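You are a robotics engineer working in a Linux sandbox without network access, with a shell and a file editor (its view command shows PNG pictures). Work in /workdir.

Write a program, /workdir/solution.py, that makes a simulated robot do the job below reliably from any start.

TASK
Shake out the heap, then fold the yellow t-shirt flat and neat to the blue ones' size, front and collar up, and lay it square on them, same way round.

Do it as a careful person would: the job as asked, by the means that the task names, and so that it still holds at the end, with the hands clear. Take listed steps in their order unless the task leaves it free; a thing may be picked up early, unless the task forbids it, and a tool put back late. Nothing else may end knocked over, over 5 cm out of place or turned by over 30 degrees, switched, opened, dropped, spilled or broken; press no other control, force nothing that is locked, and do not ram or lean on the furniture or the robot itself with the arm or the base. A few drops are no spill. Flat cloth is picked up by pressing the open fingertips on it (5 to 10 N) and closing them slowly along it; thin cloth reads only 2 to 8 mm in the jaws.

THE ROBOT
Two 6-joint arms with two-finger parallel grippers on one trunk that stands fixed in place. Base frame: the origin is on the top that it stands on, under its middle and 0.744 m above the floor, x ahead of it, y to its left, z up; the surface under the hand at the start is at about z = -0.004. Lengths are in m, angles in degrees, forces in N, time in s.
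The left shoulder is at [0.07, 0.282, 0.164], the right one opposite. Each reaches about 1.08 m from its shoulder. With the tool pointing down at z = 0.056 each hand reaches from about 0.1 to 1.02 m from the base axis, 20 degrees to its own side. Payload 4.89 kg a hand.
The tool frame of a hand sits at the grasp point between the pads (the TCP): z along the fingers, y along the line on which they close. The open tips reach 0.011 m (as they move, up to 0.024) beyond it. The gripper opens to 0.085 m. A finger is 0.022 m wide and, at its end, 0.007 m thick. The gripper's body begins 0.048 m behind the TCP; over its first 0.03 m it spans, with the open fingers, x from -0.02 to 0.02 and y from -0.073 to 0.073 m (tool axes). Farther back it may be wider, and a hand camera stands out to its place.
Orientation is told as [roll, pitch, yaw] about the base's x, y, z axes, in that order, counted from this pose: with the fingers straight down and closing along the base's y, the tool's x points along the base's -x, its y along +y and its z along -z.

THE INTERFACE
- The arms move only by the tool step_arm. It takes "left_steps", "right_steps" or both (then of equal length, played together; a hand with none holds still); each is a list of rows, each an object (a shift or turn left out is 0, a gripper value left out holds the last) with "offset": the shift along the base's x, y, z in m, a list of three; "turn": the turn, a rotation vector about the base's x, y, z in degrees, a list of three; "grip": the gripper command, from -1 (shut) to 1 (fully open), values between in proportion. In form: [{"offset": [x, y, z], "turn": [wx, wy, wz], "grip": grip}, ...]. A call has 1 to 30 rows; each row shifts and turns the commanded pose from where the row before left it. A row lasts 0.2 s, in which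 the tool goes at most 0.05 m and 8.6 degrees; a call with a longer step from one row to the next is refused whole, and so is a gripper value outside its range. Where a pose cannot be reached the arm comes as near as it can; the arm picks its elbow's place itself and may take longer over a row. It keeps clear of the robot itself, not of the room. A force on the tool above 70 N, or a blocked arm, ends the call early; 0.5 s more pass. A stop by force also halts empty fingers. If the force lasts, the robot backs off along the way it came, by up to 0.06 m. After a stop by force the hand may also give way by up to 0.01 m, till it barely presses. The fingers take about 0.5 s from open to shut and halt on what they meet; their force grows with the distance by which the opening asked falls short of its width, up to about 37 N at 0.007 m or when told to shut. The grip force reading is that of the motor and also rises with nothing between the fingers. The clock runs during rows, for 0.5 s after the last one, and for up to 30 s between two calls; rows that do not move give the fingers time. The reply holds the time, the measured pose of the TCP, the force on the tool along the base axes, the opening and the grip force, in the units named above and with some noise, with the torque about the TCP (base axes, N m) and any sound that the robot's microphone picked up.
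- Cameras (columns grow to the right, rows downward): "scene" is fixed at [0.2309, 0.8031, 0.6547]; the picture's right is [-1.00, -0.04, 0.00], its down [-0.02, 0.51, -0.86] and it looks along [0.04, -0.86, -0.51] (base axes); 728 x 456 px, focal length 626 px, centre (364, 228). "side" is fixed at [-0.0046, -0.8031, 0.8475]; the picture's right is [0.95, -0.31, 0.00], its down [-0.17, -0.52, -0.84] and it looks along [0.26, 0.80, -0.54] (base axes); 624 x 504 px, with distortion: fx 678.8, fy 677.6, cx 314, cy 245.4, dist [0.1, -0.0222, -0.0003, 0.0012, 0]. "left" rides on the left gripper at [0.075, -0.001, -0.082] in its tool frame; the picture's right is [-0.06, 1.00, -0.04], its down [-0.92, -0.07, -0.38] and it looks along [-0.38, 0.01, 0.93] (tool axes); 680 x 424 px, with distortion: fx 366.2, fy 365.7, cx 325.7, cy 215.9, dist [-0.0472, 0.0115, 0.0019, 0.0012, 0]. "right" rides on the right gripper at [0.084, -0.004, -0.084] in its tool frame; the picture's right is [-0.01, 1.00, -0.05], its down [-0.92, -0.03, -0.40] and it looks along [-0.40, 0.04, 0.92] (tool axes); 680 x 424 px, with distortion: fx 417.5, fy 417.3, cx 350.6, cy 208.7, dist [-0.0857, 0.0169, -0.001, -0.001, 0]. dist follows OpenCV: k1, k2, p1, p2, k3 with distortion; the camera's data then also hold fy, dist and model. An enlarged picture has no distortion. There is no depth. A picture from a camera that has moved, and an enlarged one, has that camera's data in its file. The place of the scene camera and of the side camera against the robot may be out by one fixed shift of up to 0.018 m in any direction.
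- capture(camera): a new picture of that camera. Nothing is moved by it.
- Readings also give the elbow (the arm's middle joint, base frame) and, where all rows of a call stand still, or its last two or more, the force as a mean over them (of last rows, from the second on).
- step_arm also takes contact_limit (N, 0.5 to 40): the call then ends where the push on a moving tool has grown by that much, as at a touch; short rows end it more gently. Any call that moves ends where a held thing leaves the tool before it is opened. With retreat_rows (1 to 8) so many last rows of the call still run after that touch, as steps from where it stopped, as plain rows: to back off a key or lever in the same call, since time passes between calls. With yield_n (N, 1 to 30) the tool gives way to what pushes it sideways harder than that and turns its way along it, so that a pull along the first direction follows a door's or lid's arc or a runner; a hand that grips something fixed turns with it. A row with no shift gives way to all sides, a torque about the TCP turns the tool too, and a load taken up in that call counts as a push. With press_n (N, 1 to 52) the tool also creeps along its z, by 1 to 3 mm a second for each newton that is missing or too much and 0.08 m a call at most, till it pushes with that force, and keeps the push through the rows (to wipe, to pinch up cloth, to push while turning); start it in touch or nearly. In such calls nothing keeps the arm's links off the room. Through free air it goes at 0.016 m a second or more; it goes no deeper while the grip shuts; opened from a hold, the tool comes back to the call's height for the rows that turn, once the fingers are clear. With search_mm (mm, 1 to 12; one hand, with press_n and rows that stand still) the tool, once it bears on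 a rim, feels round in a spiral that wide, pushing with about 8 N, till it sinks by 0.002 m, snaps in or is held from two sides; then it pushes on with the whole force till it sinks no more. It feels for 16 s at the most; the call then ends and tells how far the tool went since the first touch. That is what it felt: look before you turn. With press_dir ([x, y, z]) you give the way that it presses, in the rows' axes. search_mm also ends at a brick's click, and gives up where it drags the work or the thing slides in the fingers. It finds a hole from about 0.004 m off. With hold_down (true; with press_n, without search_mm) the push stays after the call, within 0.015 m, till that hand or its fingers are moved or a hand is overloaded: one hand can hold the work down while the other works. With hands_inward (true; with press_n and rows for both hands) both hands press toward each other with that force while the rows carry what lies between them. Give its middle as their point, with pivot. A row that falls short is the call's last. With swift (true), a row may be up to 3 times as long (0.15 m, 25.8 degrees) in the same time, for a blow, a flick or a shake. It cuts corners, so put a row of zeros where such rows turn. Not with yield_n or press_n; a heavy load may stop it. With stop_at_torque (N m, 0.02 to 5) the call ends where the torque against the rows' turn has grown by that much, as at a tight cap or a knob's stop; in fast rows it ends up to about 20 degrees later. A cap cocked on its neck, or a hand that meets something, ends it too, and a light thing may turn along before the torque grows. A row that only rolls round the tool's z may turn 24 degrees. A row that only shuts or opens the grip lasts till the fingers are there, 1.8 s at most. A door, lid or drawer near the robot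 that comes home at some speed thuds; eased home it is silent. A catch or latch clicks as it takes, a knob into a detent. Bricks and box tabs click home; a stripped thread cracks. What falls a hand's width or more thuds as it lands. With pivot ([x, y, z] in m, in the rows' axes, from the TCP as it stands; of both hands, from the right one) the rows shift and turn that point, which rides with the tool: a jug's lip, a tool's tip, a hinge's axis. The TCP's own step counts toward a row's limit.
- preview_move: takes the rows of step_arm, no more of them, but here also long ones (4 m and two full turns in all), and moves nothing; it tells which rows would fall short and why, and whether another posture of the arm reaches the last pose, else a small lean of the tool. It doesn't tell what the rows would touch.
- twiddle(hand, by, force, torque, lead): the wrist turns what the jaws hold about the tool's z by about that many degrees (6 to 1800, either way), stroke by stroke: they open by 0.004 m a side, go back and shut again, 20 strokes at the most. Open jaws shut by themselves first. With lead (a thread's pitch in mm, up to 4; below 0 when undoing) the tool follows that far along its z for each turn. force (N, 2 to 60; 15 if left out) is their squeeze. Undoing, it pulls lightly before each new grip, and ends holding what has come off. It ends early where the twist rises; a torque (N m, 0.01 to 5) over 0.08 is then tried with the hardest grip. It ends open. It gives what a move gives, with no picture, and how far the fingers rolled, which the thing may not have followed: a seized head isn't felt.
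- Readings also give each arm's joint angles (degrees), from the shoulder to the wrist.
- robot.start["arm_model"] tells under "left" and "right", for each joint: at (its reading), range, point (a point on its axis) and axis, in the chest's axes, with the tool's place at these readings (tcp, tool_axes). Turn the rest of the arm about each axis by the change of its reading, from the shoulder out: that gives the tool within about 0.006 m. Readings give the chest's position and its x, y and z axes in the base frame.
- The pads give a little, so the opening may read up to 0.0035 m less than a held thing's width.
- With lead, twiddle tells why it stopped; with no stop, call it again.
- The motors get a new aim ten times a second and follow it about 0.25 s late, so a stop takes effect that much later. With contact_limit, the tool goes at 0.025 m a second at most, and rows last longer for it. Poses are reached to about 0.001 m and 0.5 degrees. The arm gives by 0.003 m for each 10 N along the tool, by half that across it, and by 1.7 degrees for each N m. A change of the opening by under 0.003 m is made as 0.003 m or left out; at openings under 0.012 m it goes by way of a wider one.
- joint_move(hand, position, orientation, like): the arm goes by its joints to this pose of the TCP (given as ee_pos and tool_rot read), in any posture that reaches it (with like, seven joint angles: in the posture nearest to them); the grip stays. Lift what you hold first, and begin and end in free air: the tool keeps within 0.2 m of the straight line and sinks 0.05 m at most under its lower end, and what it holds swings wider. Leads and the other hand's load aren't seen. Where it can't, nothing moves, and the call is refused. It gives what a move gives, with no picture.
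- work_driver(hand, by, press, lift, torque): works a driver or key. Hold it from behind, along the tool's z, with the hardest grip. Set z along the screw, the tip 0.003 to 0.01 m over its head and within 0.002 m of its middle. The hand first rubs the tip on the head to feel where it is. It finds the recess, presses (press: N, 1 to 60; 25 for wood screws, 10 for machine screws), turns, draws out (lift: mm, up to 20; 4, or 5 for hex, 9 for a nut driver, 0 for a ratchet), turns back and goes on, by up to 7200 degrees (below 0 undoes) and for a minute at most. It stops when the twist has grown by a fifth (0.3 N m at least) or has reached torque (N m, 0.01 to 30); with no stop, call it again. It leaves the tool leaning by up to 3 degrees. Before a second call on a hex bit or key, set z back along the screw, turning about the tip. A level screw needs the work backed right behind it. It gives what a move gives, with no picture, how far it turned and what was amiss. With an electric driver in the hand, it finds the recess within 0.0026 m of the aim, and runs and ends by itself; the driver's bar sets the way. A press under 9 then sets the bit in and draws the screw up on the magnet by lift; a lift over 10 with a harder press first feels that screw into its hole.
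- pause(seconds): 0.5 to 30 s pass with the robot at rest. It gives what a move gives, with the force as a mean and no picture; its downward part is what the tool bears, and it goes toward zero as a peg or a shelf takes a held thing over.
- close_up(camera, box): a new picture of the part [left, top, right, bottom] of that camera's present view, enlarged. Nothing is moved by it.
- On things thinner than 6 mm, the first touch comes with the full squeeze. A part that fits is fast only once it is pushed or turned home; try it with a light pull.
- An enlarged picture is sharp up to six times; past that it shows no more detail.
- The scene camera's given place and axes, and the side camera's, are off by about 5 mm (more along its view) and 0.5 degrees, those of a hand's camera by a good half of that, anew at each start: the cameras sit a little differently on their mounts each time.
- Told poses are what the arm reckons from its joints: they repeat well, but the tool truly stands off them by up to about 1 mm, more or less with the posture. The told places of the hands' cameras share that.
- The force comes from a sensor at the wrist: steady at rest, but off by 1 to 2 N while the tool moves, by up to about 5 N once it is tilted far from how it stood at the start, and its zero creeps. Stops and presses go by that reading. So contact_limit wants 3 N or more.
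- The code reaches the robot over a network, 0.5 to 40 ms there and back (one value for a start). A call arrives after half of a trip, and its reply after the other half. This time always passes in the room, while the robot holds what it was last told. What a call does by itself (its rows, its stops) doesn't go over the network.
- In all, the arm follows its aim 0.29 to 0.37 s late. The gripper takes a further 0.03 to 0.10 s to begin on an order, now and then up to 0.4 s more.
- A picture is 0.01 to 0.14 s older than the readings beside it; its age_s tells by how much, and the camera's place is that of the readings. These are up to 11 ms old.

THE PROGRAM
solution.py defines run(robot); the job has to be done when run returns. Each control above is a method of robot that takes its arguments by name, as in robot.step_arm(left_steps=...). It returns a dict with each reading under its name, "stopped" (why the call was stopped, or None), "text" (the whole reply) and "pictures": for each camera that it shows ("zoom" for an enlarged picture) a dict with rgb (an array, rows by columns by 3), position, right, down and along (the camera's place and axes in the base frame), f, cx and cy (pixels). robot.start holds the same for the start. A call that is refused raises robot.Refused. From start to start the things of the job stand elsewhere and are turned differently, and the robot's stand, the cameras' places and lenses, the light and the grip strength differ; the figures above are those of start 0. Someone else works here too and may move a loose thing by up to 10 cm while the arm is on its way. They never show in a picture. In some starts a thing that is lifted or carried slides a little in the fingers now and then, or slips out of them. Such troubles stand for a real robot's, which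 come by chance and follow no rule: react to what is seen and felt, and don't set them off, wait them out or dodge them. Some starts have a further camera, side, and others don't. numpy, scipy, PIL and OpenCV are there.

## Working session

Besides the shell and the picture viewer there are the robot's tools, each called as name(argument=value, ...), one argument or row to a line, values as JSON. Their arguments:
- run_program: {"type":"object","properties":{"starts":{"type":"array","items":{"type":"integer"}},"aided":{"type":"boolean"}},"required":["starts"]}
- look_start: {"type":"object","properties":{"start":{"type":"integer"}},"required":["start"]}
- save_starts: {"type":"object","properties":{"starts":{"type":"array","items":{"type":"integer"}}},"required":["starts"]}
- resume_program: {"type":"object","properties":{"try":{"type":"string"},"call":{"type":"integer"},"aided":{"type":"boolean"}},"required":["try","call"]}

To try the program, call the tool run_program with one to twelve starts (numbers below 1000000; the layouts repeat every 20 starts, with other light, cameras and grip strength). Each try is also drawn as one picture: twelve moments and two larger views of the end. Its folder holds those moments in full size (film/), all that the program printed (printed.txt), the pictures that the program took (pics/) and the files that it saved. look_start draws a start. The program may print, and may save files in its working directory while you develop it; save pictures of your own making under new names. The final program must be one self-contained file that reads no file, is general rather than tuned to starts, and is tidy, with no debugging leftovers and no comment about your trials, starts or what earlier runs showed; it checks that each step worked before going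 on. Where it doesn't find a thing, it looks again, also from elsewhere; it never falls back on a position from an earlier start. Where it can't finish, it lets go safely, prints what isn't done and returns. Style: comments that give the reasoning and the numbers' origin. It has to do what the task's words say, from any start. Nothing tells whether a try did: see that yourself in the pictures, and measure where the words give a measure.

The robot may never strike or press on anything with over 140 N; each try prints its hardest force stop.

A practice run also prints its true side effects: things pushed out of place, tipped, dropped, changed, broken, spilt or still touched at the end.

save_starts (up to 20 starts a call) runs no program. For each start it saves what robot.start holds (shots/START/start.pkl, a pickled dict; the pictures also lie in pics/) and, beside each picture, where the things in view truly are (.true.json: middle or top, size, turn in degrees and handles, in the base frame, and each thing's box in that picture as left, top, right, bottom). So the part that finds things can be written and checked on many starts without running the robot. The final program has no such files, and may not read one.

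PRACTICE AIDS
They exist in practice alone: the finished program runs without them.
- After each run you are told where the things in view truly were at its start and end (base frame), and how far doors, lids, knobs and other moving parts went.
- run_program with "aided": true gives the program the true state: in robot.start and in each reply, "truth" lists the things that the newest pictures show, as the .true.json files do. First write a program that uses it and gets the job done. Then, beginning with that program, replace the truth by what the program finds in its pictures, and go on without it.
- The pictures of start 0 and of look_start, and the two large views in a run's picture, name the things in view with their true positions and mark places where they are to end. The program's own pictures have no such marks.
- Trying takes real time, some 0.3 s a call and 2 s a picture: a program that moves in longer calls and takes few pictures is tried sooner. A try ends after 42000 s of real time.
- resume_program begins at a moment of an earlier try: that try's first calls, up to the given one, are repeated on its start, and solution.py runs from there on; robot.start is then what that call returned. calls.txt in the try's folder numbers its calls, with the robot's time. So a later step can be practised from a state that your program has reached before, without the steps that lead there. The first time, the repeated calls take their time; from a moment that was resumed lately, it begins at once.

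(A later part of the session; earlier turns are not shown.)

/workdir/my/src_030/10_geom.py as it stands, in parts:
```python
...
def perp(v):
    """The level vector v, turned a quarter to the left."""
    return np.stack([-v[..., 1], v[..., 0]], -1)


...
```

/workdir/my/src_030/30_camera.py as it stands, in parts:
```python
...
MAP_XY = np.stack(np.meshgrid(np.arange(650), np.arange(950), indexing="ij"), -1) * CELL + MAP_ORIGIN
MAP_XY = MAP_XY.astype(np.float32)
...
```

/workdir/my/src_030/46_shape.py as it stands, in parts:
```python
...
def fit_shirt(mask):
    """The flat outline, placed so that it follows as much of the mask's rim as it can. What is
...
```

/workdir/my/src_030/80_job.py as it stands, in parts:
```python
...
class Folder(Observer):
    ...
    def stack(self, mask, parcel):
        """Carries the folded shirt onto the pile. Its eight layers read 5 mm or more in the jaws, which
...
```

View /workdir/my/m.png

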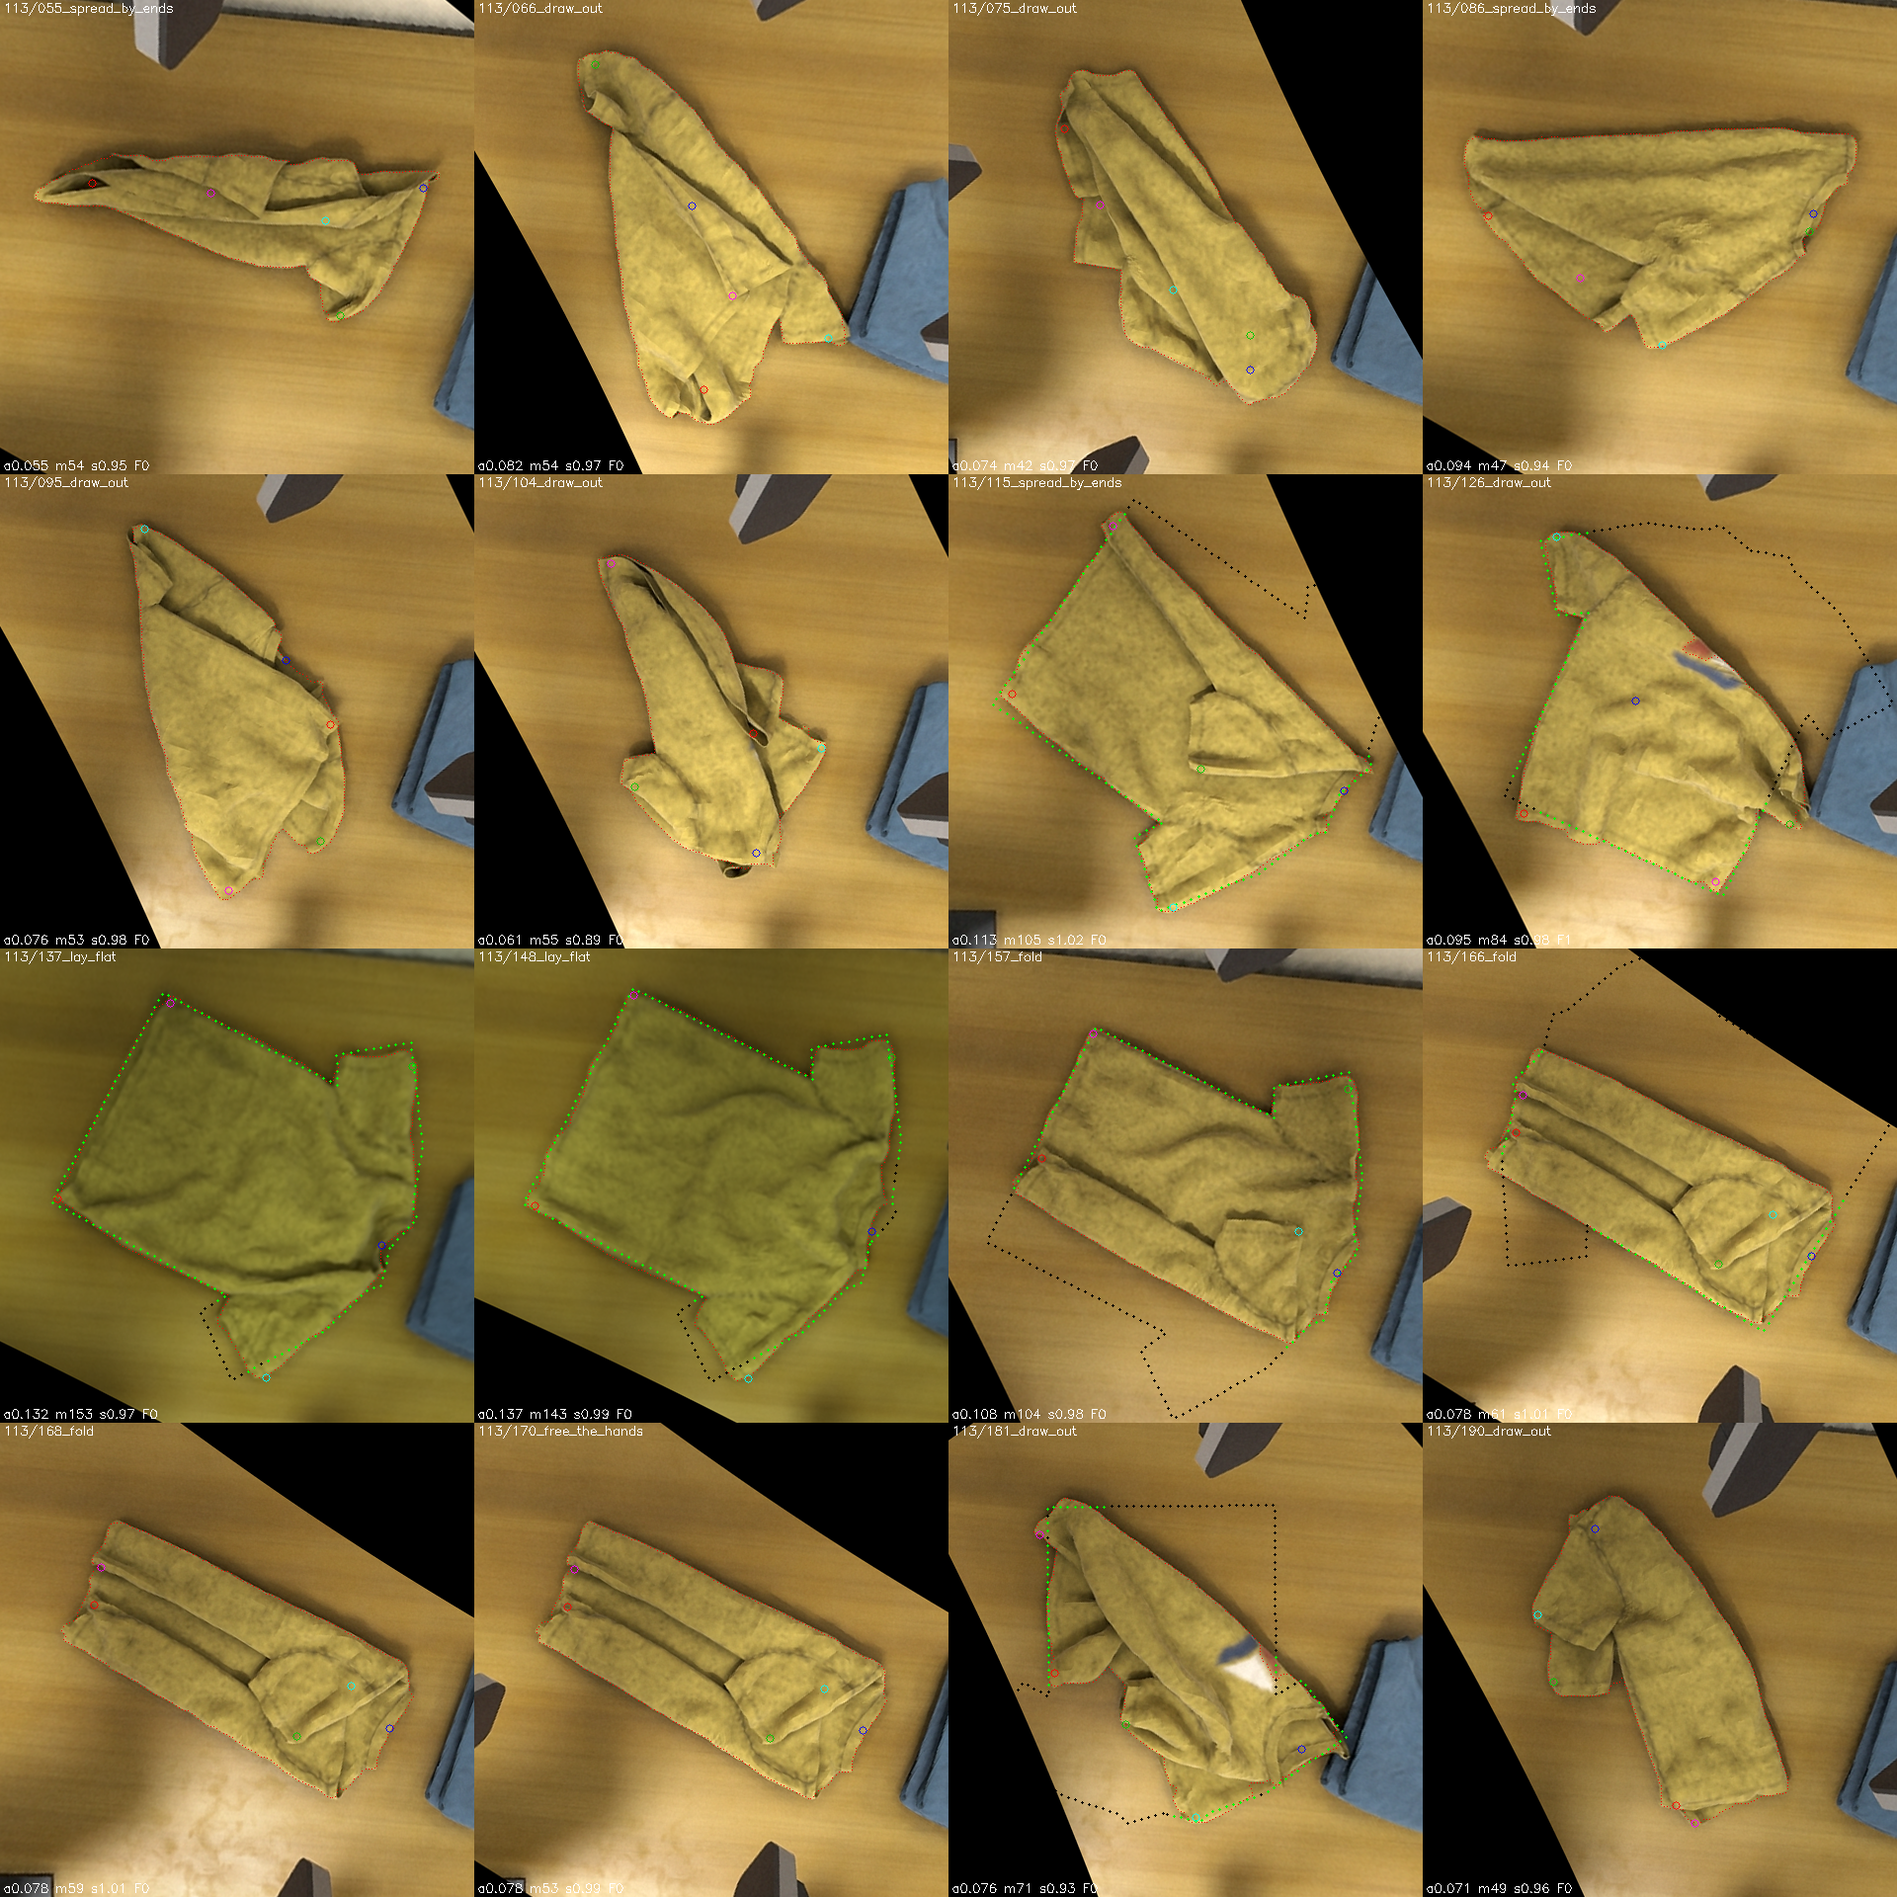

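```bash
cd /workdir && cat dev/t36.py; python3 dev/t36.py runs/030_start1*
```

```text
# measures of strips, parcels and final states
exec(open('/workdir/dev/seen.py').read().split("if __name__")[0])
out={'strip':[],'parcel':[],'top':[]}
for run in sorted(sys.argv[1:]):
    F=sorted(glob.glob(f'{run}/seen_*yellow*')); D=[pickle.load(open(f,'rb')) for f in F]
    M=[np.unpackbits(d['mask'])[:MAP_XY[...,0].size].reshape(MAP_XY.shape[:2])>0 for d in D]; A=[area_of(m) for m in M]; H=[round(d['height']-d['room'][3],3) for d in D]
    for i in range(1,len(F)):
        P=D[i]['pile'] and Parcel(*D[i]['pile'])
        if H[i]==0.007 and A[i]<0.087<A[i-1]:
            k=max(j for j in range(i) if H[j]==0.004); s=fit_shirt(M[k]); e=strip_of(s,P.width); kind='strip'
        elif H[i]==0.012 and H[i-1]==0.007: e=halved(strip); kind='parcel'
        elif H[i]>0.04: e=P; kind='top'
        else: continue
        p=fit_parcel(M[i],e.up); ax=np.array([e.up,perp(e.up)]).T; v=load_seen(F[i])[0]
        if kind=='strip': strip=p
        stick=-sample(depth_inside(polygon_mask(corners_of(p))),outline(M[i])).min()
        t=D[i]['truth'].get('shirt'); pm=M[i].copy()
        if kind=='top':
            c=blur(v.colours(),1.0); pm&=~grow(grow(np.abs(c-np.median(c[pm],0))[...,1:].max(-1)>0.3,-1)&grow(pm,-5),0)
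        out[kind].append(f"{F[i][5:25]} {kind} mid {1000*(p.middle-e.middle)@ax} turn {wrap(heading(p.up)-heading(e.up)):4.1f} dl {1000*(p.length-e.length):3.0f} dw {1000*(p.width-P.width):3.0f} corner {1000*np.abs((corners_of(p)-corners_of(e))@ax).max():3.0f} stick {1000*stick:2.0f} fill {A[i]/p.length/p.width:.2f} crease "+' '.join(f'{1e4*crease_area(v,pm,k):4.1f}' for k in (0.15,0.25))+(f" neck {1000*(t['neck'][:2]-p.middle)@perp(p.up):3.0f}" if t else ''))
np.set_printoptions(precision=0)
for k in out: print('\n'.join(re.sub(r'\.\d{2,3}(?=[ \]]+(-?\d+\.\d* *\]| turn))','',l) for l in out[k]))
030_start101/seen_14 strip mid [-3 -0] turn -1.8 dl   9 dw   6 corner  11 stick  3 fill 0.97 crease 89.8 38.0 neck   9
030_start103/seen_16 strip mid [-10  -1] turn -11.2 dl -11 dw  64 corner  69 stick 12 fill 0.83 crease 117.2 59.8 neck  60
030_start104/seen_08 strip mid [-8 -4] turn -1.0 dl   6 dw   7 corner  13 stick 10 fill 0.97 crease 87.6 36.6 neck  -0
030_start105/seen_09 strip mid [ -0 -10] turn -2.3 dl  -5 dw -12 corner  25 stick  8 fill 0.95 crease 72.5 29.9 neck  21
030_start106/seen_07 strip mid [ 3  -5] turn -1.9 dl  -0 dw  14 corner  20 stick  6 fill 0.97 crease 75.2 26.4 neck  10
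030_start108/seen_08 strip mid [-3  4] turn  0.3 dl  -2 dw   1 corner   6 stick  9 fill 0.97 crease 98.2 44.0 neck  -9
030_start110/seen_08 strip mid [-5 -2] turn -1.8 dl   3 dw   6 corner  12 stick  8 fill 0.97 crease 80.0 23.8 neck  10
030_start111/seen_08 strip mid [-0 -2] turn  1.1 dl   8 dw   9 corner  11 stick 10 fill 0.95 crease 61.1 22.9 neck -10
030_start112/seen_09 strip mid [-4 -2] turn -1.4 dl   9 dw   3 corner  11 stick  6 fill 0.96 crease 76.1 19.8 neck   8
030_start113/seen_16 strip mid [-0 -7] turn -2.1 dl  19 dw  17 corner  24 stick  4 fill 0.93 crease 99.5 31.9 neck  13
030_start115/seen_08 strip mid [-3  1] turn -0.2 dl  -0 dw   6 corner   6 stick  6 fill 0.97 crease 53.9 15.0 neck   2
030_start116/seen_09 strip mid [ -1 -11] turn -1.2 dl   3 dw -27 corner  30 stick  8 fill 0.94 crease 70.4 34.2 neck   4
030_start116/seen_15 strip mid [4 1] turn  1.1 dl   0 dw   8 corner   9 stick  6 fill 0.97 crease 74.0 37.4 neck   3
030_start101/seen_15 parcel mid [-2 -0 ] turn  1.0 dl  -4 dw  11 corner   6 stick  2 fill 0.98 crease 24.1 13.8 neck  12
030_start104/seen_09 parcel mid [ 1 -0] turn -1.0 dl   2 dw  10 corner   4 stick  6 fill 0.96 crease  6.8  0.0 neck   6
030_start105/seen_10 parcel mid [ 1 -3] turn  3.0 dl  -2 dw -13 corner   9 stick  2 fill 0.99 crease  5.4  1.2 neck  18
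030_start106/seen_08 parcel mid [19   4] turn  2.5 dl  53 dw  16 corner  50 stick 10 fill 0.84 crease 10.9  2.2 neck   5
030_start108/seen_09 parcel mid [ 1 -4] turn  3.0 dl  -2 dw   3 corner  11 stick  3 fill 0.96 crease 12.8  0.0 neck -11
030_start110/seen_09 parcel mid [-11   1] turn -1.0 dl -10 dw   6 corner  18 stick  2 fill 0.99 crease 22.8  1.8 neck  13
030_start111/seen_09 parcel mid [-4 -2] turn -0.5 dl   1 dw   6 corner   6 stick  4 fill 0.94 crease 17.2  3.1 neck  -3
030_start112/seen_10 parcel mid [-1 -2] turn -2.0 dl  -2 dw   3 corner   6 stick  4 fill 0.97 crease 12.9  3.8 neck  12
030_start115/seen_09 parcel mid [-0.1   -2] turn -1.5 dl   1 dw   7 corner   6 stick  4 fill 0.97 crease 24.6  8.0 neck   6
030_start116/seen_16 parcel mid [ 0 -1] turn  0.5 dl   6 dw  11 corner   4 stick  4 fill 0.96 crease  2.5  0.0 neck   3
030_start101/seen_16 top mid [6 4] turn  1.5 dl   7 dw   9 corner  12 stick  6 fill 0.95 crease  6.6  0.5 neck -14
030_start104/seen_10 top mid [-3 -1] turn -0.5 dl  10 dw  23 corner  14 stick  6 fill 0.89 crease 14.1  2.7 neck -13
030_start104/seen_11 top mid [-3 -0] turn -1.0 dl  14 dw  25 corner  15 stick  9 fill 0.87 crease 13.8  0.8 neck -13
030_start105/seen_11 top mid [ 9.    -2] turn -2.5 dl  10 dw -14 corner  18 stick  4 fill 0.95 crease 18.9  5.8 neck -13
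030_start105/seen_11 top mid [ 8 -3 ] turn -2.0 dl   7 dw -13 corner  15 stick  4 fill 0.93 crease 16.8  5.2 neck -13
030_start106/seen_10 top mid [2 8] turn  0.0 dl   6 dw  18 corner  17 stick  6 fill 0.95 crease 13.2  2.1 neck  -4
030_start108/seen_10 top mid [ 4 -1] turn  2.0 dl  12 dw  -1 corner  13 stick  4 fill 0.94 crease 20.2  5.8 neck  12
030_start110/seen_10 top mid [ 5 -1] turn -2.0 dl  13 dw   6 corner  16 stick  4 fill 0.95 crease  2.9  0.0 neck -15
030_start110/seen_10 top mid [-0 -0] turn -3.0 dl  20 dw   9 corner  15 stick  4 fill 0.93 crease 10.3  0.0 neck -14
030_start111/seen_10 top mid [ 7 -2] turn -0.5 dl  11 dw  12 corner  14 stick  6 fill 0.96 crease 19.1  4.0 neck   7
030_start112/seen_11 top mid [3  2] turn -1.5 dl  10 dw  14 corner  13 stick  4 fill 0.93 crease  4.8  0.3 neck  -7
030_start115/seen_10 top mid [3  1] turn  5.0 dl   8 dw  11 corner  16 stick  4 fill 0.94 crease  8.4  0.0 neck  -1
030_start116/seen_17 top mid [-2 -8 ] turn -1.0 dl   0 dw  24 corner  22 stick  4 fill 0.90 crease  6.2  0.6 neck   4
030_start116/seen_17 top mid [-2 -6] turn -0.5 dl  -5 dw  21 corner  18 stick  4 fill 0.92 crease  8.0  1.1 neck   1
```

```bash
cd /workdir && cat dev/t33.py; cat dev/t30.py
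```

```text
exec(open('/workdir/dev/seen.py').read().split("if __name__")[0])
for run in sorted(sys.argv[1:]):
    A=sorted(glob.glob(f'{run}/seen_*'))
    for i,f in enumerate(A):
        d=pickle.load(open(f,'rb'))
        if 'yellow_stack' not in f or d['height']<0.03: continue
        P=Parcel(*d['pile']); Y=[g for g in A[:i] if 'yellow' in g]; v,m,dd=load_seen(Y[-1]); room=room_of(d)
        t=dd['truth']['shirt']; parcel=fit_parcel(m,np.array(t['neck'][:2])-MAP_XY[m].mean(0))
        tr=stacking_tracks(parcel,P,room.table_z,m); plan=plan_tracks(room,tr,pickle.load(open(A[i-1],'rb'))['stance'])
        ax=np.array([P.up,perp(P.up)]).T; bx=np.array([parcel.up,perp(parcel.up)]).T
        print(f[5:27],round(plan.cost,1),'turn',round(tr[0,-1,3]-tr[0,0,3]),'bites',np.round(2*np.linalg.norm(tr[:,1,:2]-tr[:,0,:2],axis=1)-0.016,3),'parcel',round(parcel.length,3),round(parcel.width,3),'neck',(t['neck'][:2]-parcel.middle)@bx,'hem',(np.array(t['own_corners'])[:2,:2]-parcel.middle)@bx[:,0],'held',(tr[:,1,:2]-parcel.middle)@bx)
        for h,t in zip(plan.hands,tr):
            st=by_hand(plan.stances)[h][1:-1]; sw=direction(t[:,3]); print('   ',h[0],'side',np.round(np.vecdot(st[:,4:],sw)).astype(int)[1:],'ahead',np.round(np.vecdot(st[:,4:],perp(sw))).astype(int)[1:],'tips',((t[-2:,:2]-P.middle)@ax).ravel(),t[-2:,2]-room.table_z)
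        b=d['truth']['pile']; print('   pile true',(np.array(b['centre'][:2])-P.middle)@ax,{k:v for k,v in b.items() if k not in('name','centre')})
# edges in the frame of the first flat picture, for all later pictures of a run
exec(open('/workdir/dev/seen.py').read().split("if __name__")[0])
run=sys.argv[1] if len(sys.argv)>1 else sorted(glob.glob('runs/*'))[-1]
F=sorted(glob.glob(f'{run}/seen_*yellow*')); D=[pickle.load(open(f,'rb')) for f in F]
M=[np.unpackbits(d['mask'])[:MAP_XY[...,0].size].reshape(MAP_XY.shape[:2])>0 for d in D]
s=fit_shirt(M[0]); ax=np.array([s.down,perp(s.down)]).T
for f,d,m in zip(F,D,M):
    p=(MAP_XY[m]-s.neck)@ax; o=''
    for side in (1,-1):
        o+=f" | "+' '.join(f"{1000*(side*p[np.abs(p[:,0]-x)<0.012,1]).max(initial=0):3.0f}" for x in (0.03,0.105,0.2,0.3,0.39))
    t=d['truth'].get('shirt')
    if t: o+=f" | neck {np.round(1000*(t['neck'][:2]-s.neck)@ax)} cuffs {np.round(1000*(np.array(t['own_corners'])[2:,:2]-s.neck)@ax).ravel()} z {1000*(t['top_z']-d['room'][3]):.0f}"
    print(f[5:26],o)
```

```bash
cd /workdir && python3 - <<'E'
import pickle,glob
for r in sorted(glob.glob('runs/030_*')):
    F=sorted(glob.glob(r+'/cap_*stack.pkl'))
    if not F: continue
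    d=pickle.load(open(F[-1],'rb'))
    print(r)
    for t in d['truth']:
        if 'shirt' in t['name']: print('   ',{k:v for k,v in t.items() if k not in ('box','boxes')})
E
python3 dev/ends.py runs/030_start{104,105,110,116,115,101} > /dev/null
```

```text
runs/030_start101
    {'name': 'yellow t-shirt', 'centre': [0.363, -0.071, 0.048], 'corners': [[0.402, -0.198, 0.042], [0.497, -0.041, 0.048], [0.334, 0.047, 0.054], [0.241, -0.093, 0.051]], 'top_z': 0.068, 'own_corners': [[0.476, -0.095, 0.039], [0.425, -0.172, 0.042], [0.401, -0.03, 0.044], [0.35, -0.14, 0.06]], 'lies_open': 0.27, 'neck': [0.454, -0.143, 0.038]}
    {'name': 'folded blue t-shirt', 'centre': [0.367, -0.078, 0.024], 'corners': [[0.388, -0.205, 0.029], [0.493, -0.05, 0.03], [0.309, 0.04, 0.025], [0.233, -0.074, 0.015]], 'top_z': 0.034}
    {'name': 'folded blue t-shirt', 'centre': [0.366, -0.07, 0.004], 'corners': [[0.381, -0.197, -0.005], [0.492, -0.049, -0.005], [0.316, 0.053, 0.007], [0.232, -0.059, 0.006]], 'top_z': 0.014}
runs/030_start104
    {'name': 'yellow t-shirt', 'centre': [0.265, -0.29, 0.044], 'corners': [[0.214, -0.391, 0.06], [0.389, -0.349, 0.048], [0.356, -0.188, 0.046], [0.147, -0.244, 0.054]], 'top_z': 0.072, 'own_corners': [[0.327, -0.203, 0.035], [0.384, -0.302, 0.038], [0.269, -0.236, 0.039], [0.297, -0.34, 0.048]], 'lies_open': 0.27, 'neck': [0.372, -0.264, 0.04]}
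    {'name': 'folded blue t-shirt', 'centre': [0.28, -0.28, 0.021], 'corners': [[0.196, -0.383, 0.013], [0.399, -0.336, 0.028], [0.357, -0.177, 0.028], [0.153, -0.25, 0.023]], 'top_z': 0.032}
    {'name': 'folded blue t-shirt', 'centre': [0.276, -0.278, 0.002], 'corners': [[0.184, -0.376, 0.004], [0.387, -0.344, -0.007], [0.366, -0.183, 0.008], [0.147, -0.241, -0.002]], 'top_z': 0.012}
runs/030_start105
    {'name': 'yellow t-shirt', 'centre': [0.471, -0.175, 0.052], 'corners': [[0.39, -0.258, 0.048], [0.594, -0.241, 0.036], [0.578, -0.091, 0.047], [0.379, -0.106, 0.055]], 'top_z': 0.075, 'own_corners': [[0.55, -0.152, 0.05], [0.559, -0.205, 0.042], [0.53, -0.137, 0.06], [0.49, -0.197, 0.049]], 'lies_open': 0.24, 'neck': [0.584, -0.177, 0.038]}
    {'name': 'folded blue t-shirt', 'centre': [0.476, -0.171, 0.026], 'corners': [[0.372, -0.257, 0.028], [0.576, -0.253, 0.031], [0.553, -0.068, 0.034], [0.355, -0.118, 0.029]], 'top_z': 0.037}
    {'name': 'folded blue t-shirt', 'centre': [0.469, -0.167, 0.006], 'corners': [[0.361, -0.247, 0.009], [0.565, -0.253, 0.013], [0.55, -0.067, 0.014], [0.351, -0.107, 0.002]], 'top_z': 0.016}
runs/030_start106
    {'name': 'yellow t-shirt', 'centre': [0.375, -0.256, 0.052], 'corners': [[0.363, -0.382, 0.05], [0.511, -0.242, 0.065], [0.397, -0.126, 0.054], [0.255, -0.239, 0.058]], 'top_z': 0.074, 'own_corners': [[0.431, -0.154, 0.058], [0.488, -0.239, 0.051], [0.359, -0.202, 0.049], [0.412, -0.272, 0.06]], 'lies_open': 0.27, 'neck': [0.467, -0.187, 0.05]}
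    {'name': 'folded blue t-shirt', 'centre': [0.392, -0.256, 0.029], 'corners': [[0.347, -0.383, 0.031], [0.52, -0.274, 0.034], [0.403, -0.128, 0.035], [0.26, -0.273, 0.031]], 'top_z': 0.04}
    {'name': 'folded blue t-shirt', 'centre': [0.383, -0.255, 0.009], 'corners': [[0.333, -0.38, 0.011], [0.51, -0.279, 0.016], [0.401, -0.128, 0.017], [0.252, -0.267, 0.013]], 'top_z': 0.019}
runs/030_start108
    {'name': 'yellow t-shirt', 'centre': [0.437, -0.333, 0.045], 'corners': [[0.455, -0.453, 0.052], [0.558, -0.293, 0.046], [0.433, -0.19, 0.042], [0.322, -0.362, 0.046]], 'top_z': 0.068, 'own_corners': [[0.445, -0.227, 0.033], [0.503, -0.274, 0.041], [0.407, -0.283, 0.048], [0.516, -0.334, 0.047]], 'lies_open': 0.26, 'neck': [0.485, -0.23, 0.034]}
    {'name': 'folded blue t-shirt', 'centre': [0.442, -0.324, 0.021], 'corners': [[0.439, -0.457, 0.022], [0.57, -0.297, 0.027], [0.447, -0.197, 0.013], [0.321, -0.381, 0.016]], 'top_z': 0.032}
    {'name': 'folded blue t-shirt', 'centre': [0.433, -0.323, 0.001], 'corners': [[0.424, -0.457, 0.003], [0.562, -0.304, -0.007], [0.409, -0.202, -0.007], [0.31, -0.375, 0.006]], 'top_z': 0.012}
runs/030_start110
    {'name': 'yellow t-shirt', 'centre': [0.356, -0.429, 0.054], 'corners': [[0.422, -0.553, 0.058], [0.491, -0.403, 0.05], [0.312, -0.314, 0.06], [0.244, -0.473, 0.069]], 'top_z': 0.076, 'own_corners': [[0.442, -0.428, 0.049], [0.416, -0.488, 0.047], [0.398, -0.387, 0.052], [0.366, -0.492, 0.057]], 'lies_open': 0.26, 'neck': [0.452, -0.49, 0.041]}
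    {'name': 'folded blue t-shirt', 'centre': [0.364, -0.433, 0.029], 'corners': [[0.411, -0.554, 0.034], [0.482, -0.381, 0.037], [0.286, -0.326, 0.032], [0.232, -0.456, 0.031]], 'top_z': 0.04}
    {'name': 'folded blue t-shirt', 'centre': [0.361, -0.425, 0.009], 'corners': [[0.401, -0.547, 0.016], [0.48, -0.379, 0.017], [0.287, -0.315, 0.013], [0.228, -0.442, 0.011]], 'top_z': 0.019}
runs/030_start111
    {'name': 'yellow t-shirt', 'centre': [0.541, -0.221, 0.047], 'corners': [[0.622, -0.331, 0.054], [0.674, -0.179, 0.042], [0.48, -0.11, 0.06], [0.431, -0.269, 0.051]], 'top_z': 0.07, 'own_corners': [[0.628, -0.213, 0.04], [0.611, -0.31, 0.039], [0.587, -0.196, 0.051], [0.557, -0.265, 0.057]], 'lies_open': 0.27, 'neck': [0.65, -0.243, 0.036]}
    {'name': 'folded blue t-shirt', 'centre': [0.544, -0.222, 0.024], 'corners': [[0.605, -0.335, 0.029], [0.653, -0.155, 0.031], [0.452, -0.127, 0.027], [0.415, -0.262, 0.026]], 'top_z': 0.035}
    {'name': 'folded blue t-shirt', 'centre': [0.539, -0.215, 0.004], 'corners': [[0.595, -0.33, 0.011], [0.651, -0.153, 0.012], [0.452, -0.116, 0.008], [0.409, -0.248, 0.007]], 'top_z': 0.014}
runs/030_start112
    {'name': 'yellow t-shirt', 'centre': [0.429, -0.249, 0.049], 'corners': [[0.478, -0.371, 0.041], [0.559, -0.191, 0.046], [0.391, -0.136, 0.052], [0.314, -0.289, 0.051]], 'top_z': 0.072, 'own_corners': [[0.553, -0.242, 0.048], [0.5, -0.339, 0.042], [0.46, -0.204, 0.048], [0.426, -0.299, 0.049]], 'lies_open': 0.27, 'neck': [0.534, -0.297, 0.043]}
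    {'name': 'folded blue t-shirt', 'centre': [0.441, -0.254, 0.025], 'corners': [[0.488, -0.375, 0.029], [0.557, -0.201, 0.015], [0.361, -0.148, 0.028], [0.309, -0.278, 0.026]], 'top_z': 0.036}
    {'name': 'folded blue t-shirt', 'centre': [0.437, -0.246, 0.005], 'corners': [[0.478, -0.368, 0.012], [0.556, -0.199, -0.004], [0.362, -0.137, 0.009], [0.304, -0.263, 0.007]], 'top_z': 0.016}
runs/030_start115
    {'name': 'yellow t-shirt', 'centre': [0.43, -0.27, 0.051], 'corners': [[0.464, -0.385, 0.056], [0.557, -0.213, 0.056], [0.403, -0.137, 0.063], [0.312, -0.315, 0.055]], 'top_z': 0.073, 'own_corners': [[0.428, -0.164, 0.049], [0.518, -0.21, 0.046], [0.399, -0.226, 0.055], [0.469, -0.254, 0.049]], 'lies_open': 0.27, 'neck': [0.476, -0.177, 0.041]}
    {'name': 'folded blue t-shirt', 'centre': [0.438, -0.263, 0.028], 'corners': [[0.44, -0.397, 0.03], [0.564, -0.235, 0.033], [0.404, -0.139, 0.035], [0.32, -0.325, 0.031]], 'top_z': 0.039}
    {'name': 'folded blue t-shirt', 'centre': [0.43, -0.265, 0.008], 'corners': [[0.426, -0.4, 0.01], [0.556, -0.243, 0.015], [0.401, -0.141, 0.016], [0.31, -0.322, 0.012]], 'top_z': 0.018}
runs/030_start116
    {'name': 'yellow t-shirt', 'centre': [0.198, -0.194, 0.046], 'corners': [[0.08, -0.279, 0.032], [0.282, -0.315, 0.042], [0.294, -0.122, 0.053], [0.13, -0.094, 0.059]], 'top_z': 0.07, 'own_corners': [[0.249, -0.318, 0.04], [0.108, -0.293, 0.04], [0.234, -0.237, 0.049], [0.153, -0.212, 0.047]], 'lies_open': 0.27, 'neck': [0.187, -0.295, 0.042]}
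    {'name': 'folded blue t-shirt', 'centre': [0.203, -0.209, 0.024], 'corners': [[0.099, -0.286, 0.027], [0.284, -0.308, 0.014], [0.285, -0.105, 0.028], [0.147, -0.087, 0.026]], 'top_z': 0.035}
    {'name': 'folded blue t-shirt', 'centre': [0.21, -0.204, 0.005], 'corners': [[0.103, -0.275, 0.011], [0.286, -0.306, -0.005], [0.296, -0.103, 0.008], [0.159, -0.079, 0.007]], 'top_z': 0.015}
```

View /workdir/my/m.png

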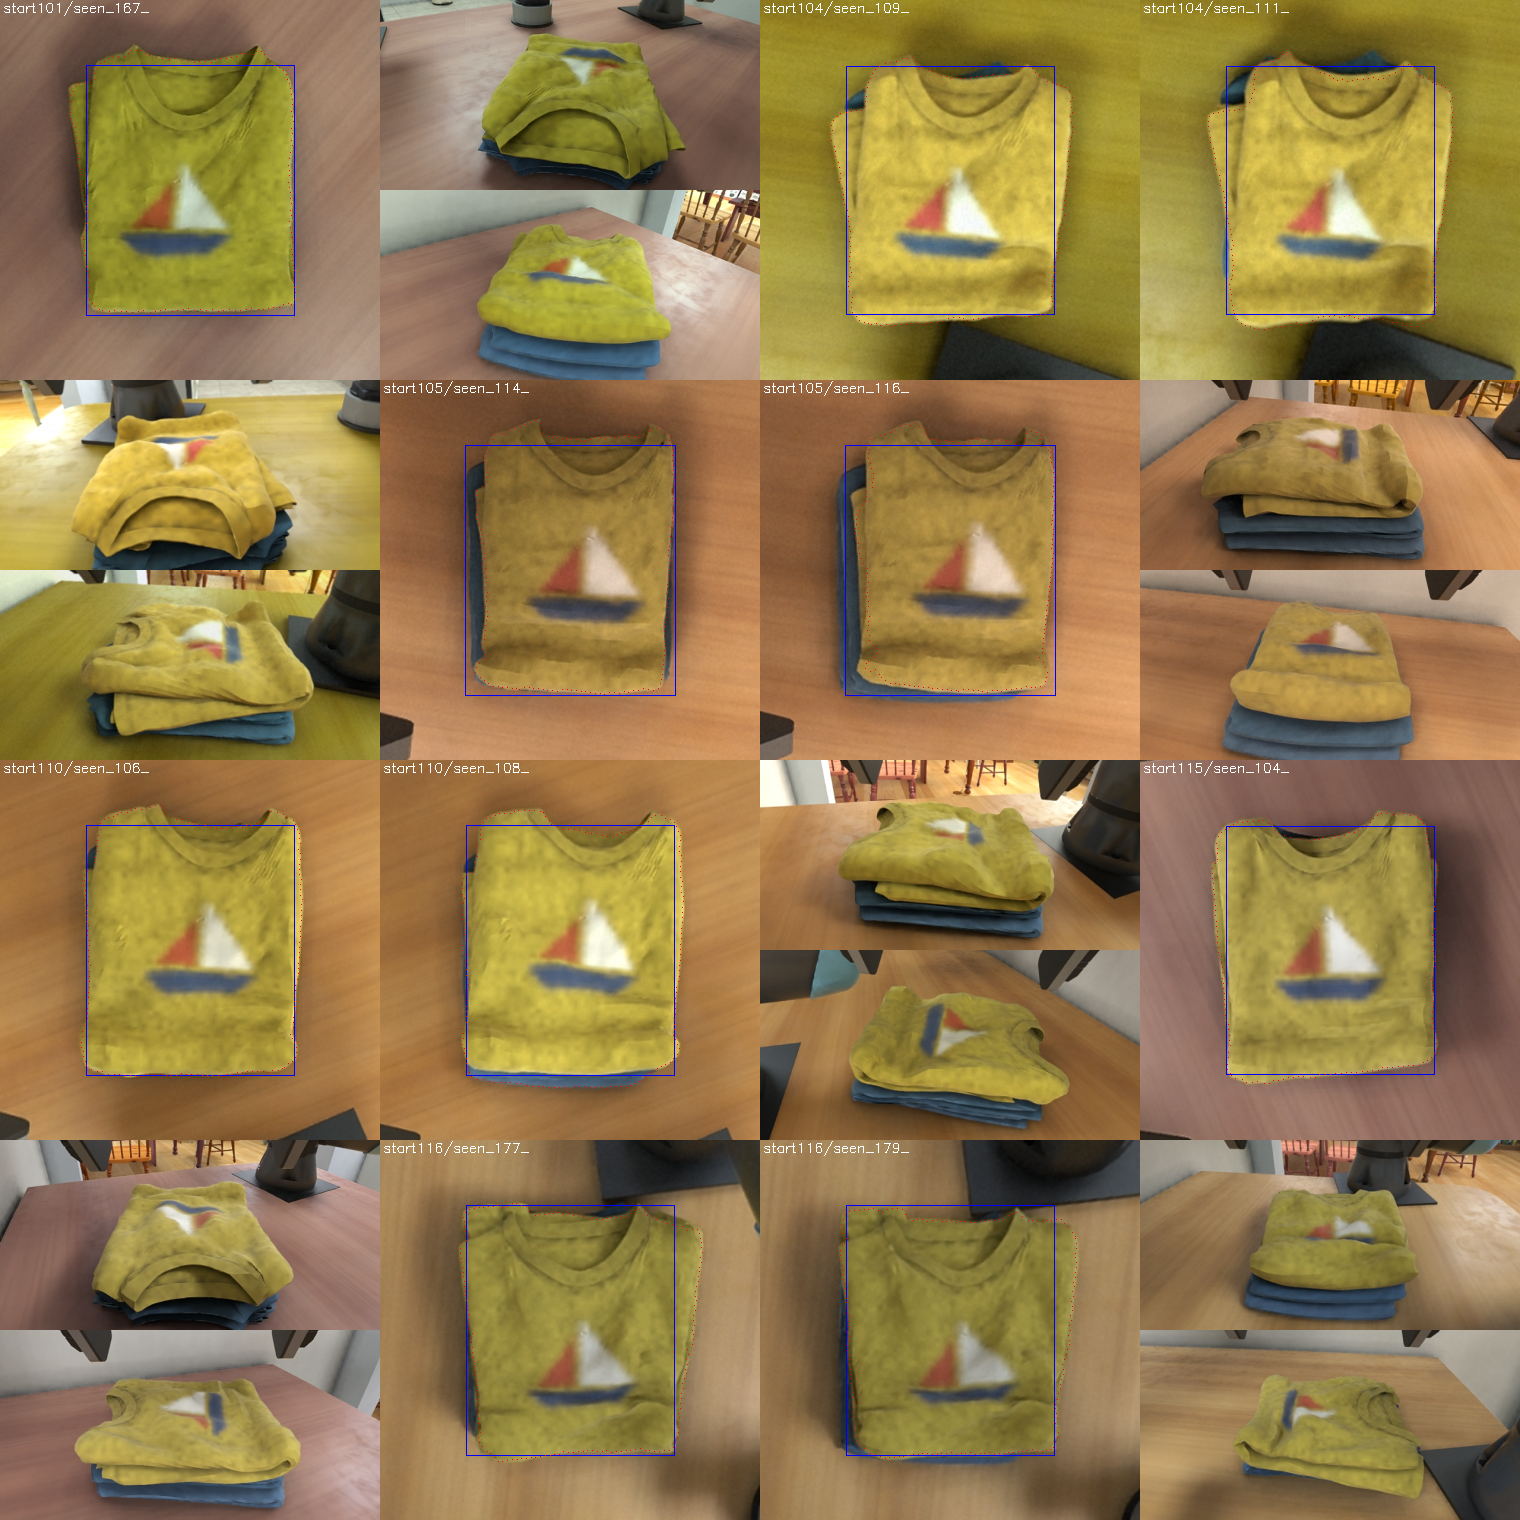

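```bash
cd /workdir && grep -l -i 'pat\b\|press\|iron' dev/e*.py; head -3 dev/e1[0-7].py | cut -c1-200; cat > dev/t40.py <<'E'
# edges in the frame of the last flat picture, through the folds
exec(open('/workdir/dev/seen.py').read().split("if __name__")[0])
for run in sorted(sys.argv[1:]):
    F=sorted(glob.glob(f'{run}/seen_*yellow*')); D=[pickle.load(open(f,'rb')) for f in F]
    M=[np.unpackbits(d['mask'])[:MAP_XY[...,0].size].reshape(MAP_XY.shape[:2])>0 for d in D]; H=[round(d['height']-d['room'][3],3) for d in D]
    for k in range(len(F)-1):
        if not (H[k]==0.004 and H[k+1]==0.007): continue
        s=fit_shirt(M[k]); ax=np.array([s.down,perp(s.down)]).T; print(run,'pile w/2',round(D[k]['pile'][3]*500),'size',round(s.size,3))
        for j in range(k,len(F)):
            if j>k and H[j] not in (0.007,0.012): break
            f,d,m=F[j],D[j],M[j]; p=(MAP_XY[m]-s.neck)@ax; o=''
            for side in (1,-1):
                o+=f" | "+' '.join(f"{1000*(side*p[np.abs(p[:,0]-x)<0.012,1]).max(initial=0):3.0f}" for x in (0.03,0.105,0.2,0.3,0.39))
            t=d['truth'].get('shirt')
            if t: o+=f" | neck {np.round(1000*(t['neck'][:2]-s.neck)@ax)} hem {np.round(1000*(np.array(t['own_corners'])[:2,:2]-s.neck)@ax).ravel()} cuffs {np.round(1000*(np.array(t['own_corners'])[2:,:2]-s.neck)@ax).ravel()} z {1000*(t['top_z']-d['room'][3]):.0f}"
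            print('  ',f[22:26],d['hand'][0],o)
E
python3 dev/t40.py runs/030_start1*
```

```text
==> dev/e10.py <==

def dev_run(robot):
    b = Folder(robot); b.find_the_table(); b.room.wall_distance -= 0.03

==> dev/e11.py <==
def do_stack(b, robot, mask, parcel):
    tr = stacking_tracks(parcel, b.pile, b.room.table_z, mask); ah = -b.pile.up
    for i, l in zip(range(-4, 0), (15, 10, -10, -10)): tr[:, i, 4:] = l * ah

==> dev/e12.py <==
def sleeve_hold(shirt, side, mask, back=0.022, bite=0.022):
    a, c = on_shirt(shirt, np.array([SHOULDER, CUFF]) * [1, side]); r = unit(c - a); out = side * perp(r)
    end = rim_near(mask, (a + c) / 2 - 0.012 * out, r, 0.08)

==> dev/e13.py <==
def sleeve_hold(shirt, side, mask, most):
    a, c = on_shirt(shirt, np.array([SHOULDER, CUFF]) * [1, side]); r = unit(c - a); out = side * perp(r)
    end = (rim_near(mask, (a + c) / 2 - 0.012 * out, r, 0.08) - a) @ r

==> dev/e14.py <==
def side_holds(shirt, side, mask):
    out = side * perp(shirt.down)
    rims = on_shirt(shirt, np.array([HEM - [0.02, 0], CUFF]) * [1, side])

==> dev/e15.py <==
def plan_tips(b, tips, opening):
    """one hand, upright or leaning sideways, through these tip poses"""
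    best = None

==> dev/e16.py <==
def plan_tips(b, tips, opening):
    """one hand, upright or leaning sideways, through these tip poses"""
    best = None

==> dev/e17.py <==
def dev_run(robot):
    b = setup(robot, *RES)
    v, mask = b.find_the_shirt(); shirt = fit_shirt(mask)
runs/030_start101 pile w/2 86 size 1.013
   _127 l  | 151 234 160 166 172 | 156 192 158 159 158 | neck [ 5. -2.] hem [ 420.  153.  421. -145.] cuffs [ 118. -140.  104.  224.] z 49
   _136 l  |  77  83  84  87  85 | 154 192 157 154 149 | neck [ 2. -7.] hem [ 414.   13.  423. -136.] cuffs [ 118. -140.  109.  -70.] z 33
   _145 l  |  84  89  91  89  84 |  82  85  86  91  94 | neck [ 4. -1.] hem [420.   4. 423. -45.] cuffs [116.  57. 110. -65.] z 32
   _152 l  |  96  98  96   0   0 |  85  87  87   0   0 | neck [ 3. -5.] hem [ -4.  14. -10. -37.] cuffs [107.  63. 110. -65.] z 42
runs/030_start103 pile w/2 88 size 0.963
   _143 l  | 165 160 156 161 169 | 145 196 156 155 150 | neck [ 22. -27.] hem [ 399.  134.  405. -125.] cuffs [ 131. -199.   38.   99.] z 28
   _154 l  |  98 150  99  94  88 | 143 197 156 151 144 | neck [ 21. -23.] hem [ 395.   18.  406. -116.] cuffs [ 131. -199.   59.   96.] z 33
   _163 l  |  98 150 101  93  85 |  90  99  95  97  89 | neck [ 21. -22.] hem [395.  16. 408. -58.] cuffs [130.  16.  59.  96.] z 35
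   _165 l  | 100 150  99  93  85 |  90  98  95  95  87 | neck [ 21. -22.] hem [395.  16. 408. -58.] cuffs [130.  16.  59.  96.] z 35
runs/030_start104 pile w/2 86 size 0.998
   _064 r  | 165 219 157 158 153 | 152 242 154 155 160 | neck [9. 9.] hem [ 415.  130.  426. -143.] cuffs [ 106. -229.  116.  201.] z 26
   _073 r  |  82  86  88  88  86 | 134 240 152 153 154 | neck [11.  6.] hem [ 416.   33.  431. -141.] cuffs [ 105. -228.  105.  -76.] z 25
   _080 r  |  88  91  94  90  91 |  78  83  84  88  87 | neck [13.  8.] hem [417.  37. 431. -28.] cuffs [110.  60. 117. -46.] z 33
   _087 l  |  87  91  95  93  90 |  80  87  85  89  87 | neck [19.  6.] hem [419.  38. 432. -37.] cuffs [116.  57. 123. -47.] z 32
   _094 l  | 100  98  96   0   0 |  82  84  87   0   0 | neck [15.  4.] hem [  9.  51. -12. -26.] cuffs [107.  59. 118. -50.] z 38
runs/030_start105 pile w/2 88 size 1.015
   _075 l  | 162 196 159 158 159 | 164 197 161 156 156 | neck [ 4. -9.] hem [ 414.  155.  421. -144.] cuffs [  53. -167.  109.  159.] z 31
   _085 l  |  80  82  83  86  87 | 154 193 158 153 152 | neck [ 6. -7.] hem [ 417.   14.  422. -141.] cuffs [  55. -163.  109.  -63.] z 31
   _094 l  |  86  86  89  90  84 |  63  58  64  72  80 | neck [ 6. -2.] hem [413.  10. 419. -29.] cuffs [ 62.  42. 115. -10.] z 33
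   _101 l  |  98 100 100   0   0 |  65  62  60   0   0 | neck [ 1. -1.] hem [ -3.  22. -11. -13.] cuffs [ 54.  43. 108. -10.] z 44
runs/030_start106 pile w/2 88 size 1.021
   _062 l  | 150 225 161 159 167 | 163 252 159 158 159 | neck [ 1. -7.] hem [ 422.  149.  406. -139.] cuffs [  99. -245.  125.  204.] z 25
   _071 l  |  85  94  94  93  86 | 163 252 162 162 161 | neck [ 2. -7.] hem [ 419.    1.  404. -142.] cuffs [  97. -244.  122.  -38.] z 39
   _078 l  |  95 105 102  98  91 |  80  85  88  94  92 | neck [2. 3.] hem [418.   6. 407. -40.] cuffs [105.  70. 119. -31.] z 36
   _085 l  | 100 101 106   0   0 |  84  92  88   0   0 | neck [4. 0.] hem [-10.  49.  -4. -31.] cuffs [101.  70. 122. -30.] z 38
   _087 l  |  99 103 103   0   0 |  86  97  94   0   0 | neck [4. 0.] hem [-10.  49.  -4. -31.] cuffs [101.  70. 122. -30.] z 38
runs/030_start108 pile w/2 86 size 1.012
   _066 l  | 177 246 158 157 154 | 164 203 157 157 165 | neck [11.  2.] hem [ 417.  144.  422. -152.] cuffs [ 118. -183.   84.  237.] z 37
   _074 l  |  73  78  81  83  82 | 154 204 155 155 163 | neck [12.  3.] hem [ 415.   31.  420. -148.] cuffs [ 118. -183.  101.  -69.] z 34
   _084 r  |  75  79  82  83  83 |  78  90  91  90  91 | neck [10.  4.] hem [421.  27. 420. -15.] cuffs [111.  55. 101. -69.] z 44
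   _092 r  |  83  90  92   0   0 |  89  84  84   0   0 | neck [10.  6.] hem [-11.  22.  -5. -22.] cuffs [106.  58. 101. -70.] z 40
runs/030_start110 pile w/2 88 size 0.998
   _066 l  | 157 222 156 159 168 | 174 200 158 157 148 | neck [  8. -12.] hem [ 416.  155.  401. -134.] cuffs [  96. -168.  104.  202.] z 32
   _075 l  |  83  89  90  91  89 | 166 201 156 154 146 | neck [ 10. -10.] hem [ 419.   21.  403. -132.] cuffs [  96. -168.  100.  -52.] z 31
   _086 r  |  96  96  94  91  88 |  75  82  89  91  86 | neck [ 8. -1.] hem [420.  18. 412. -33.] cuffs [101.  61.  98. -45.] z 41
   _093 l  | 100  95  93   0   0 |  81  86  93   0   0 | neck [16. -4.] hem [  9.  36.   9. -10.] cuffs [106.  61. 104. -48.] z 43
runs/030_start111 pile w/2 86 size 0.974
   _068 l  | 183 203 152 151 152 | 168 195 149 152 155 | neck [ 4. 13.] hem [ 393.  140.  416. -139.] cuffs [  96. -165.   98.  167.] z 27
   _077 l  |  73  83  94  94  82 | 168 195 149 150 153 | neck [3. 7.] hem [ 397.   22.  416. -139.] cuffs [  96. -165.  104.  -53.] z 41
   _086 l  |  80  87  95  94  84 |  86  88  89  87  81 | neck [2. 9.] hem [398.  23. 413. -22.] cuffs [ 92.  45. 102. -44.] z 40
   _088 l  |  80  87  95  95  84 |  84  86  88  87  81 | neck [2. 9.] hem [398.  23. 413. -22.] cuffs [ 92.  45. 102. -44.] z 40
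   _095 l  |  79  91  96   0   0 |  84  86  85   0   0 | neck [7. 5.] hem [ -1.  16. -15. -36.] cuffs [ 94.  42. 107. -46.] z 38
runs/030_start112 pile w/2 90 size 1.014
   _076 l  | 165 178 164 162 159 | 156 247 158 166 163 | neck [7. 3.] hem [ 427.  143.  418. -140.] cuffs [ 110. -222.  106.  125.] z 29
   _086 l  |  83  88  92  96  93 | 126 232 181 152 147 | neck [5. 1.] hem [ 430.   30.  422. -132.] cuffs [ 111. -220.  110.  -55.] z 39
   _096 l  |  83  88  92  94  90 |  78  85  88  91  91 | neck [ 7. -0.] hem [432.  26. 427. -38.] cuffs [125.  58. 118. -38.] z 40
   _103 r  | 100  99  96   0   0 |  80  83  89   0   0 | neck [12.  1.] hem [ -9.  30. -10. -30.] cuffs [121.  56. 120. -42.] z 38
runs/030_start113 pile w/2 87 size 0.987
   _148 l  | 150 224 158 162 154 | 132 238 154 155 154 | neck [  8. -15.] hem [ 403.  149.  412. -145.] cuffs [  86. -223.   63.  222.] z 29
   _157 r  |  92  94  93  89  81 | 150 243 154 154 153 | neck [  0. -15.] hem [ 399.   25.  413. -145.] cuffs [  93. -228.   67.  -40.] z 32
   _166 r  | 110 108 100  94  87 |  83  85  83  85  82 | neck [-4.  2.] hem [399.  32. 414. -15.] cuffs [ 96.  64.  63. -24.] z 32
   _168 r  | 115 110 102  97  89 |  81  83  81  82  80 | neck [-4.  2.] hem [399.  32. 414. -15.] cuffs [ 96.  64.  63. -24.] z 32
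runs/030_start115 pile w/2 89 size 1.01
   _066 l  | 165 191 159 158 151 | 165 211 154 162 159 | neck [15.  0.] hem [ 400.  128.  419. -148.] cuffs [ 107. -182.   94.  141.] z 30
   _075 l  |  86  86  90  91  89 | 163 211 154 158 156 | neck [15. -2.] hem [ 405.   41.  419. -147.] cuffs [ 107. -182.   95.  -27.] z 30
   _084 l  |  84  84  90  90  89 |  89  92  95  95  95 | neck [15. -3.] hem [405.  42. 420. -31.] cuffs [110.  54.  96. -23.] z 27
   _091 l  |  90  93  91   0   0 |  89  91  96   0   0 | neck [19. -2.] hem [  4.  31.  -3. -35.] cuffs [110.  52.  96. -25.] z 40
runs/030_start116 pile w/2 87 size 1.006
   _072 r  | 127 176 157 156 161 | 135 220 156 164 160 | neck [-3. 10.] hem [ 421.  153.  412. -138.] cuffs [  74. -211.  124.  179.] z 33
   _081 l  |  56  56  70  83  87 | 130 220 148 154 148 | neck [-1.  4.] hem [ 416.   17.  416. -129.] cuffs [  83. -214.  163.  -41.] z 35
   _090 l  |  69  88  86  83  81 |  50  51  55  65  64 | neck [-0. 12.] hem [416.  14. 413. -21.] cuffs [ 96.  77. 167.  15.] z 33
   _092 l  |  69  86  86  83  82 |  51  52  56  65  65 | neck [-0. 12.] hem [416.  14. 413. -21.] cuffs [ 96.  77. 167.  15.] z 33
runs/030_start116 pile w/2 87 size 1.013
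   _137 r  | 157 199 157 161 158 | 181 242 161 156 153 | neck [ 3. -9.] hem [ 411.  133.  420. -143.] cuffs [  93. -234.  101.  162.] z 24
   _148 r  |  89  89  89  95 100 | 179 242 161 155 153 | neck [ 3. -8.] hem [ 416.   44.  419. -142.] cuffs [  93. -234.   99.  -58.] z 26
   _157 l  |  86  87  87  92  93 |  87  86  89  91  88 | neck [ 3. -8.] hem [419.  40. 417. -30.] cuffs [ 97.  60. 104. -52.] z 28
   _164 l  |  89  86  88   0   0 |  96  94  91   0   0 | neck [11. -7.] hem [-25.  40. -18. -45.] cuffs [105.  61. 110. -52.] z 37
```

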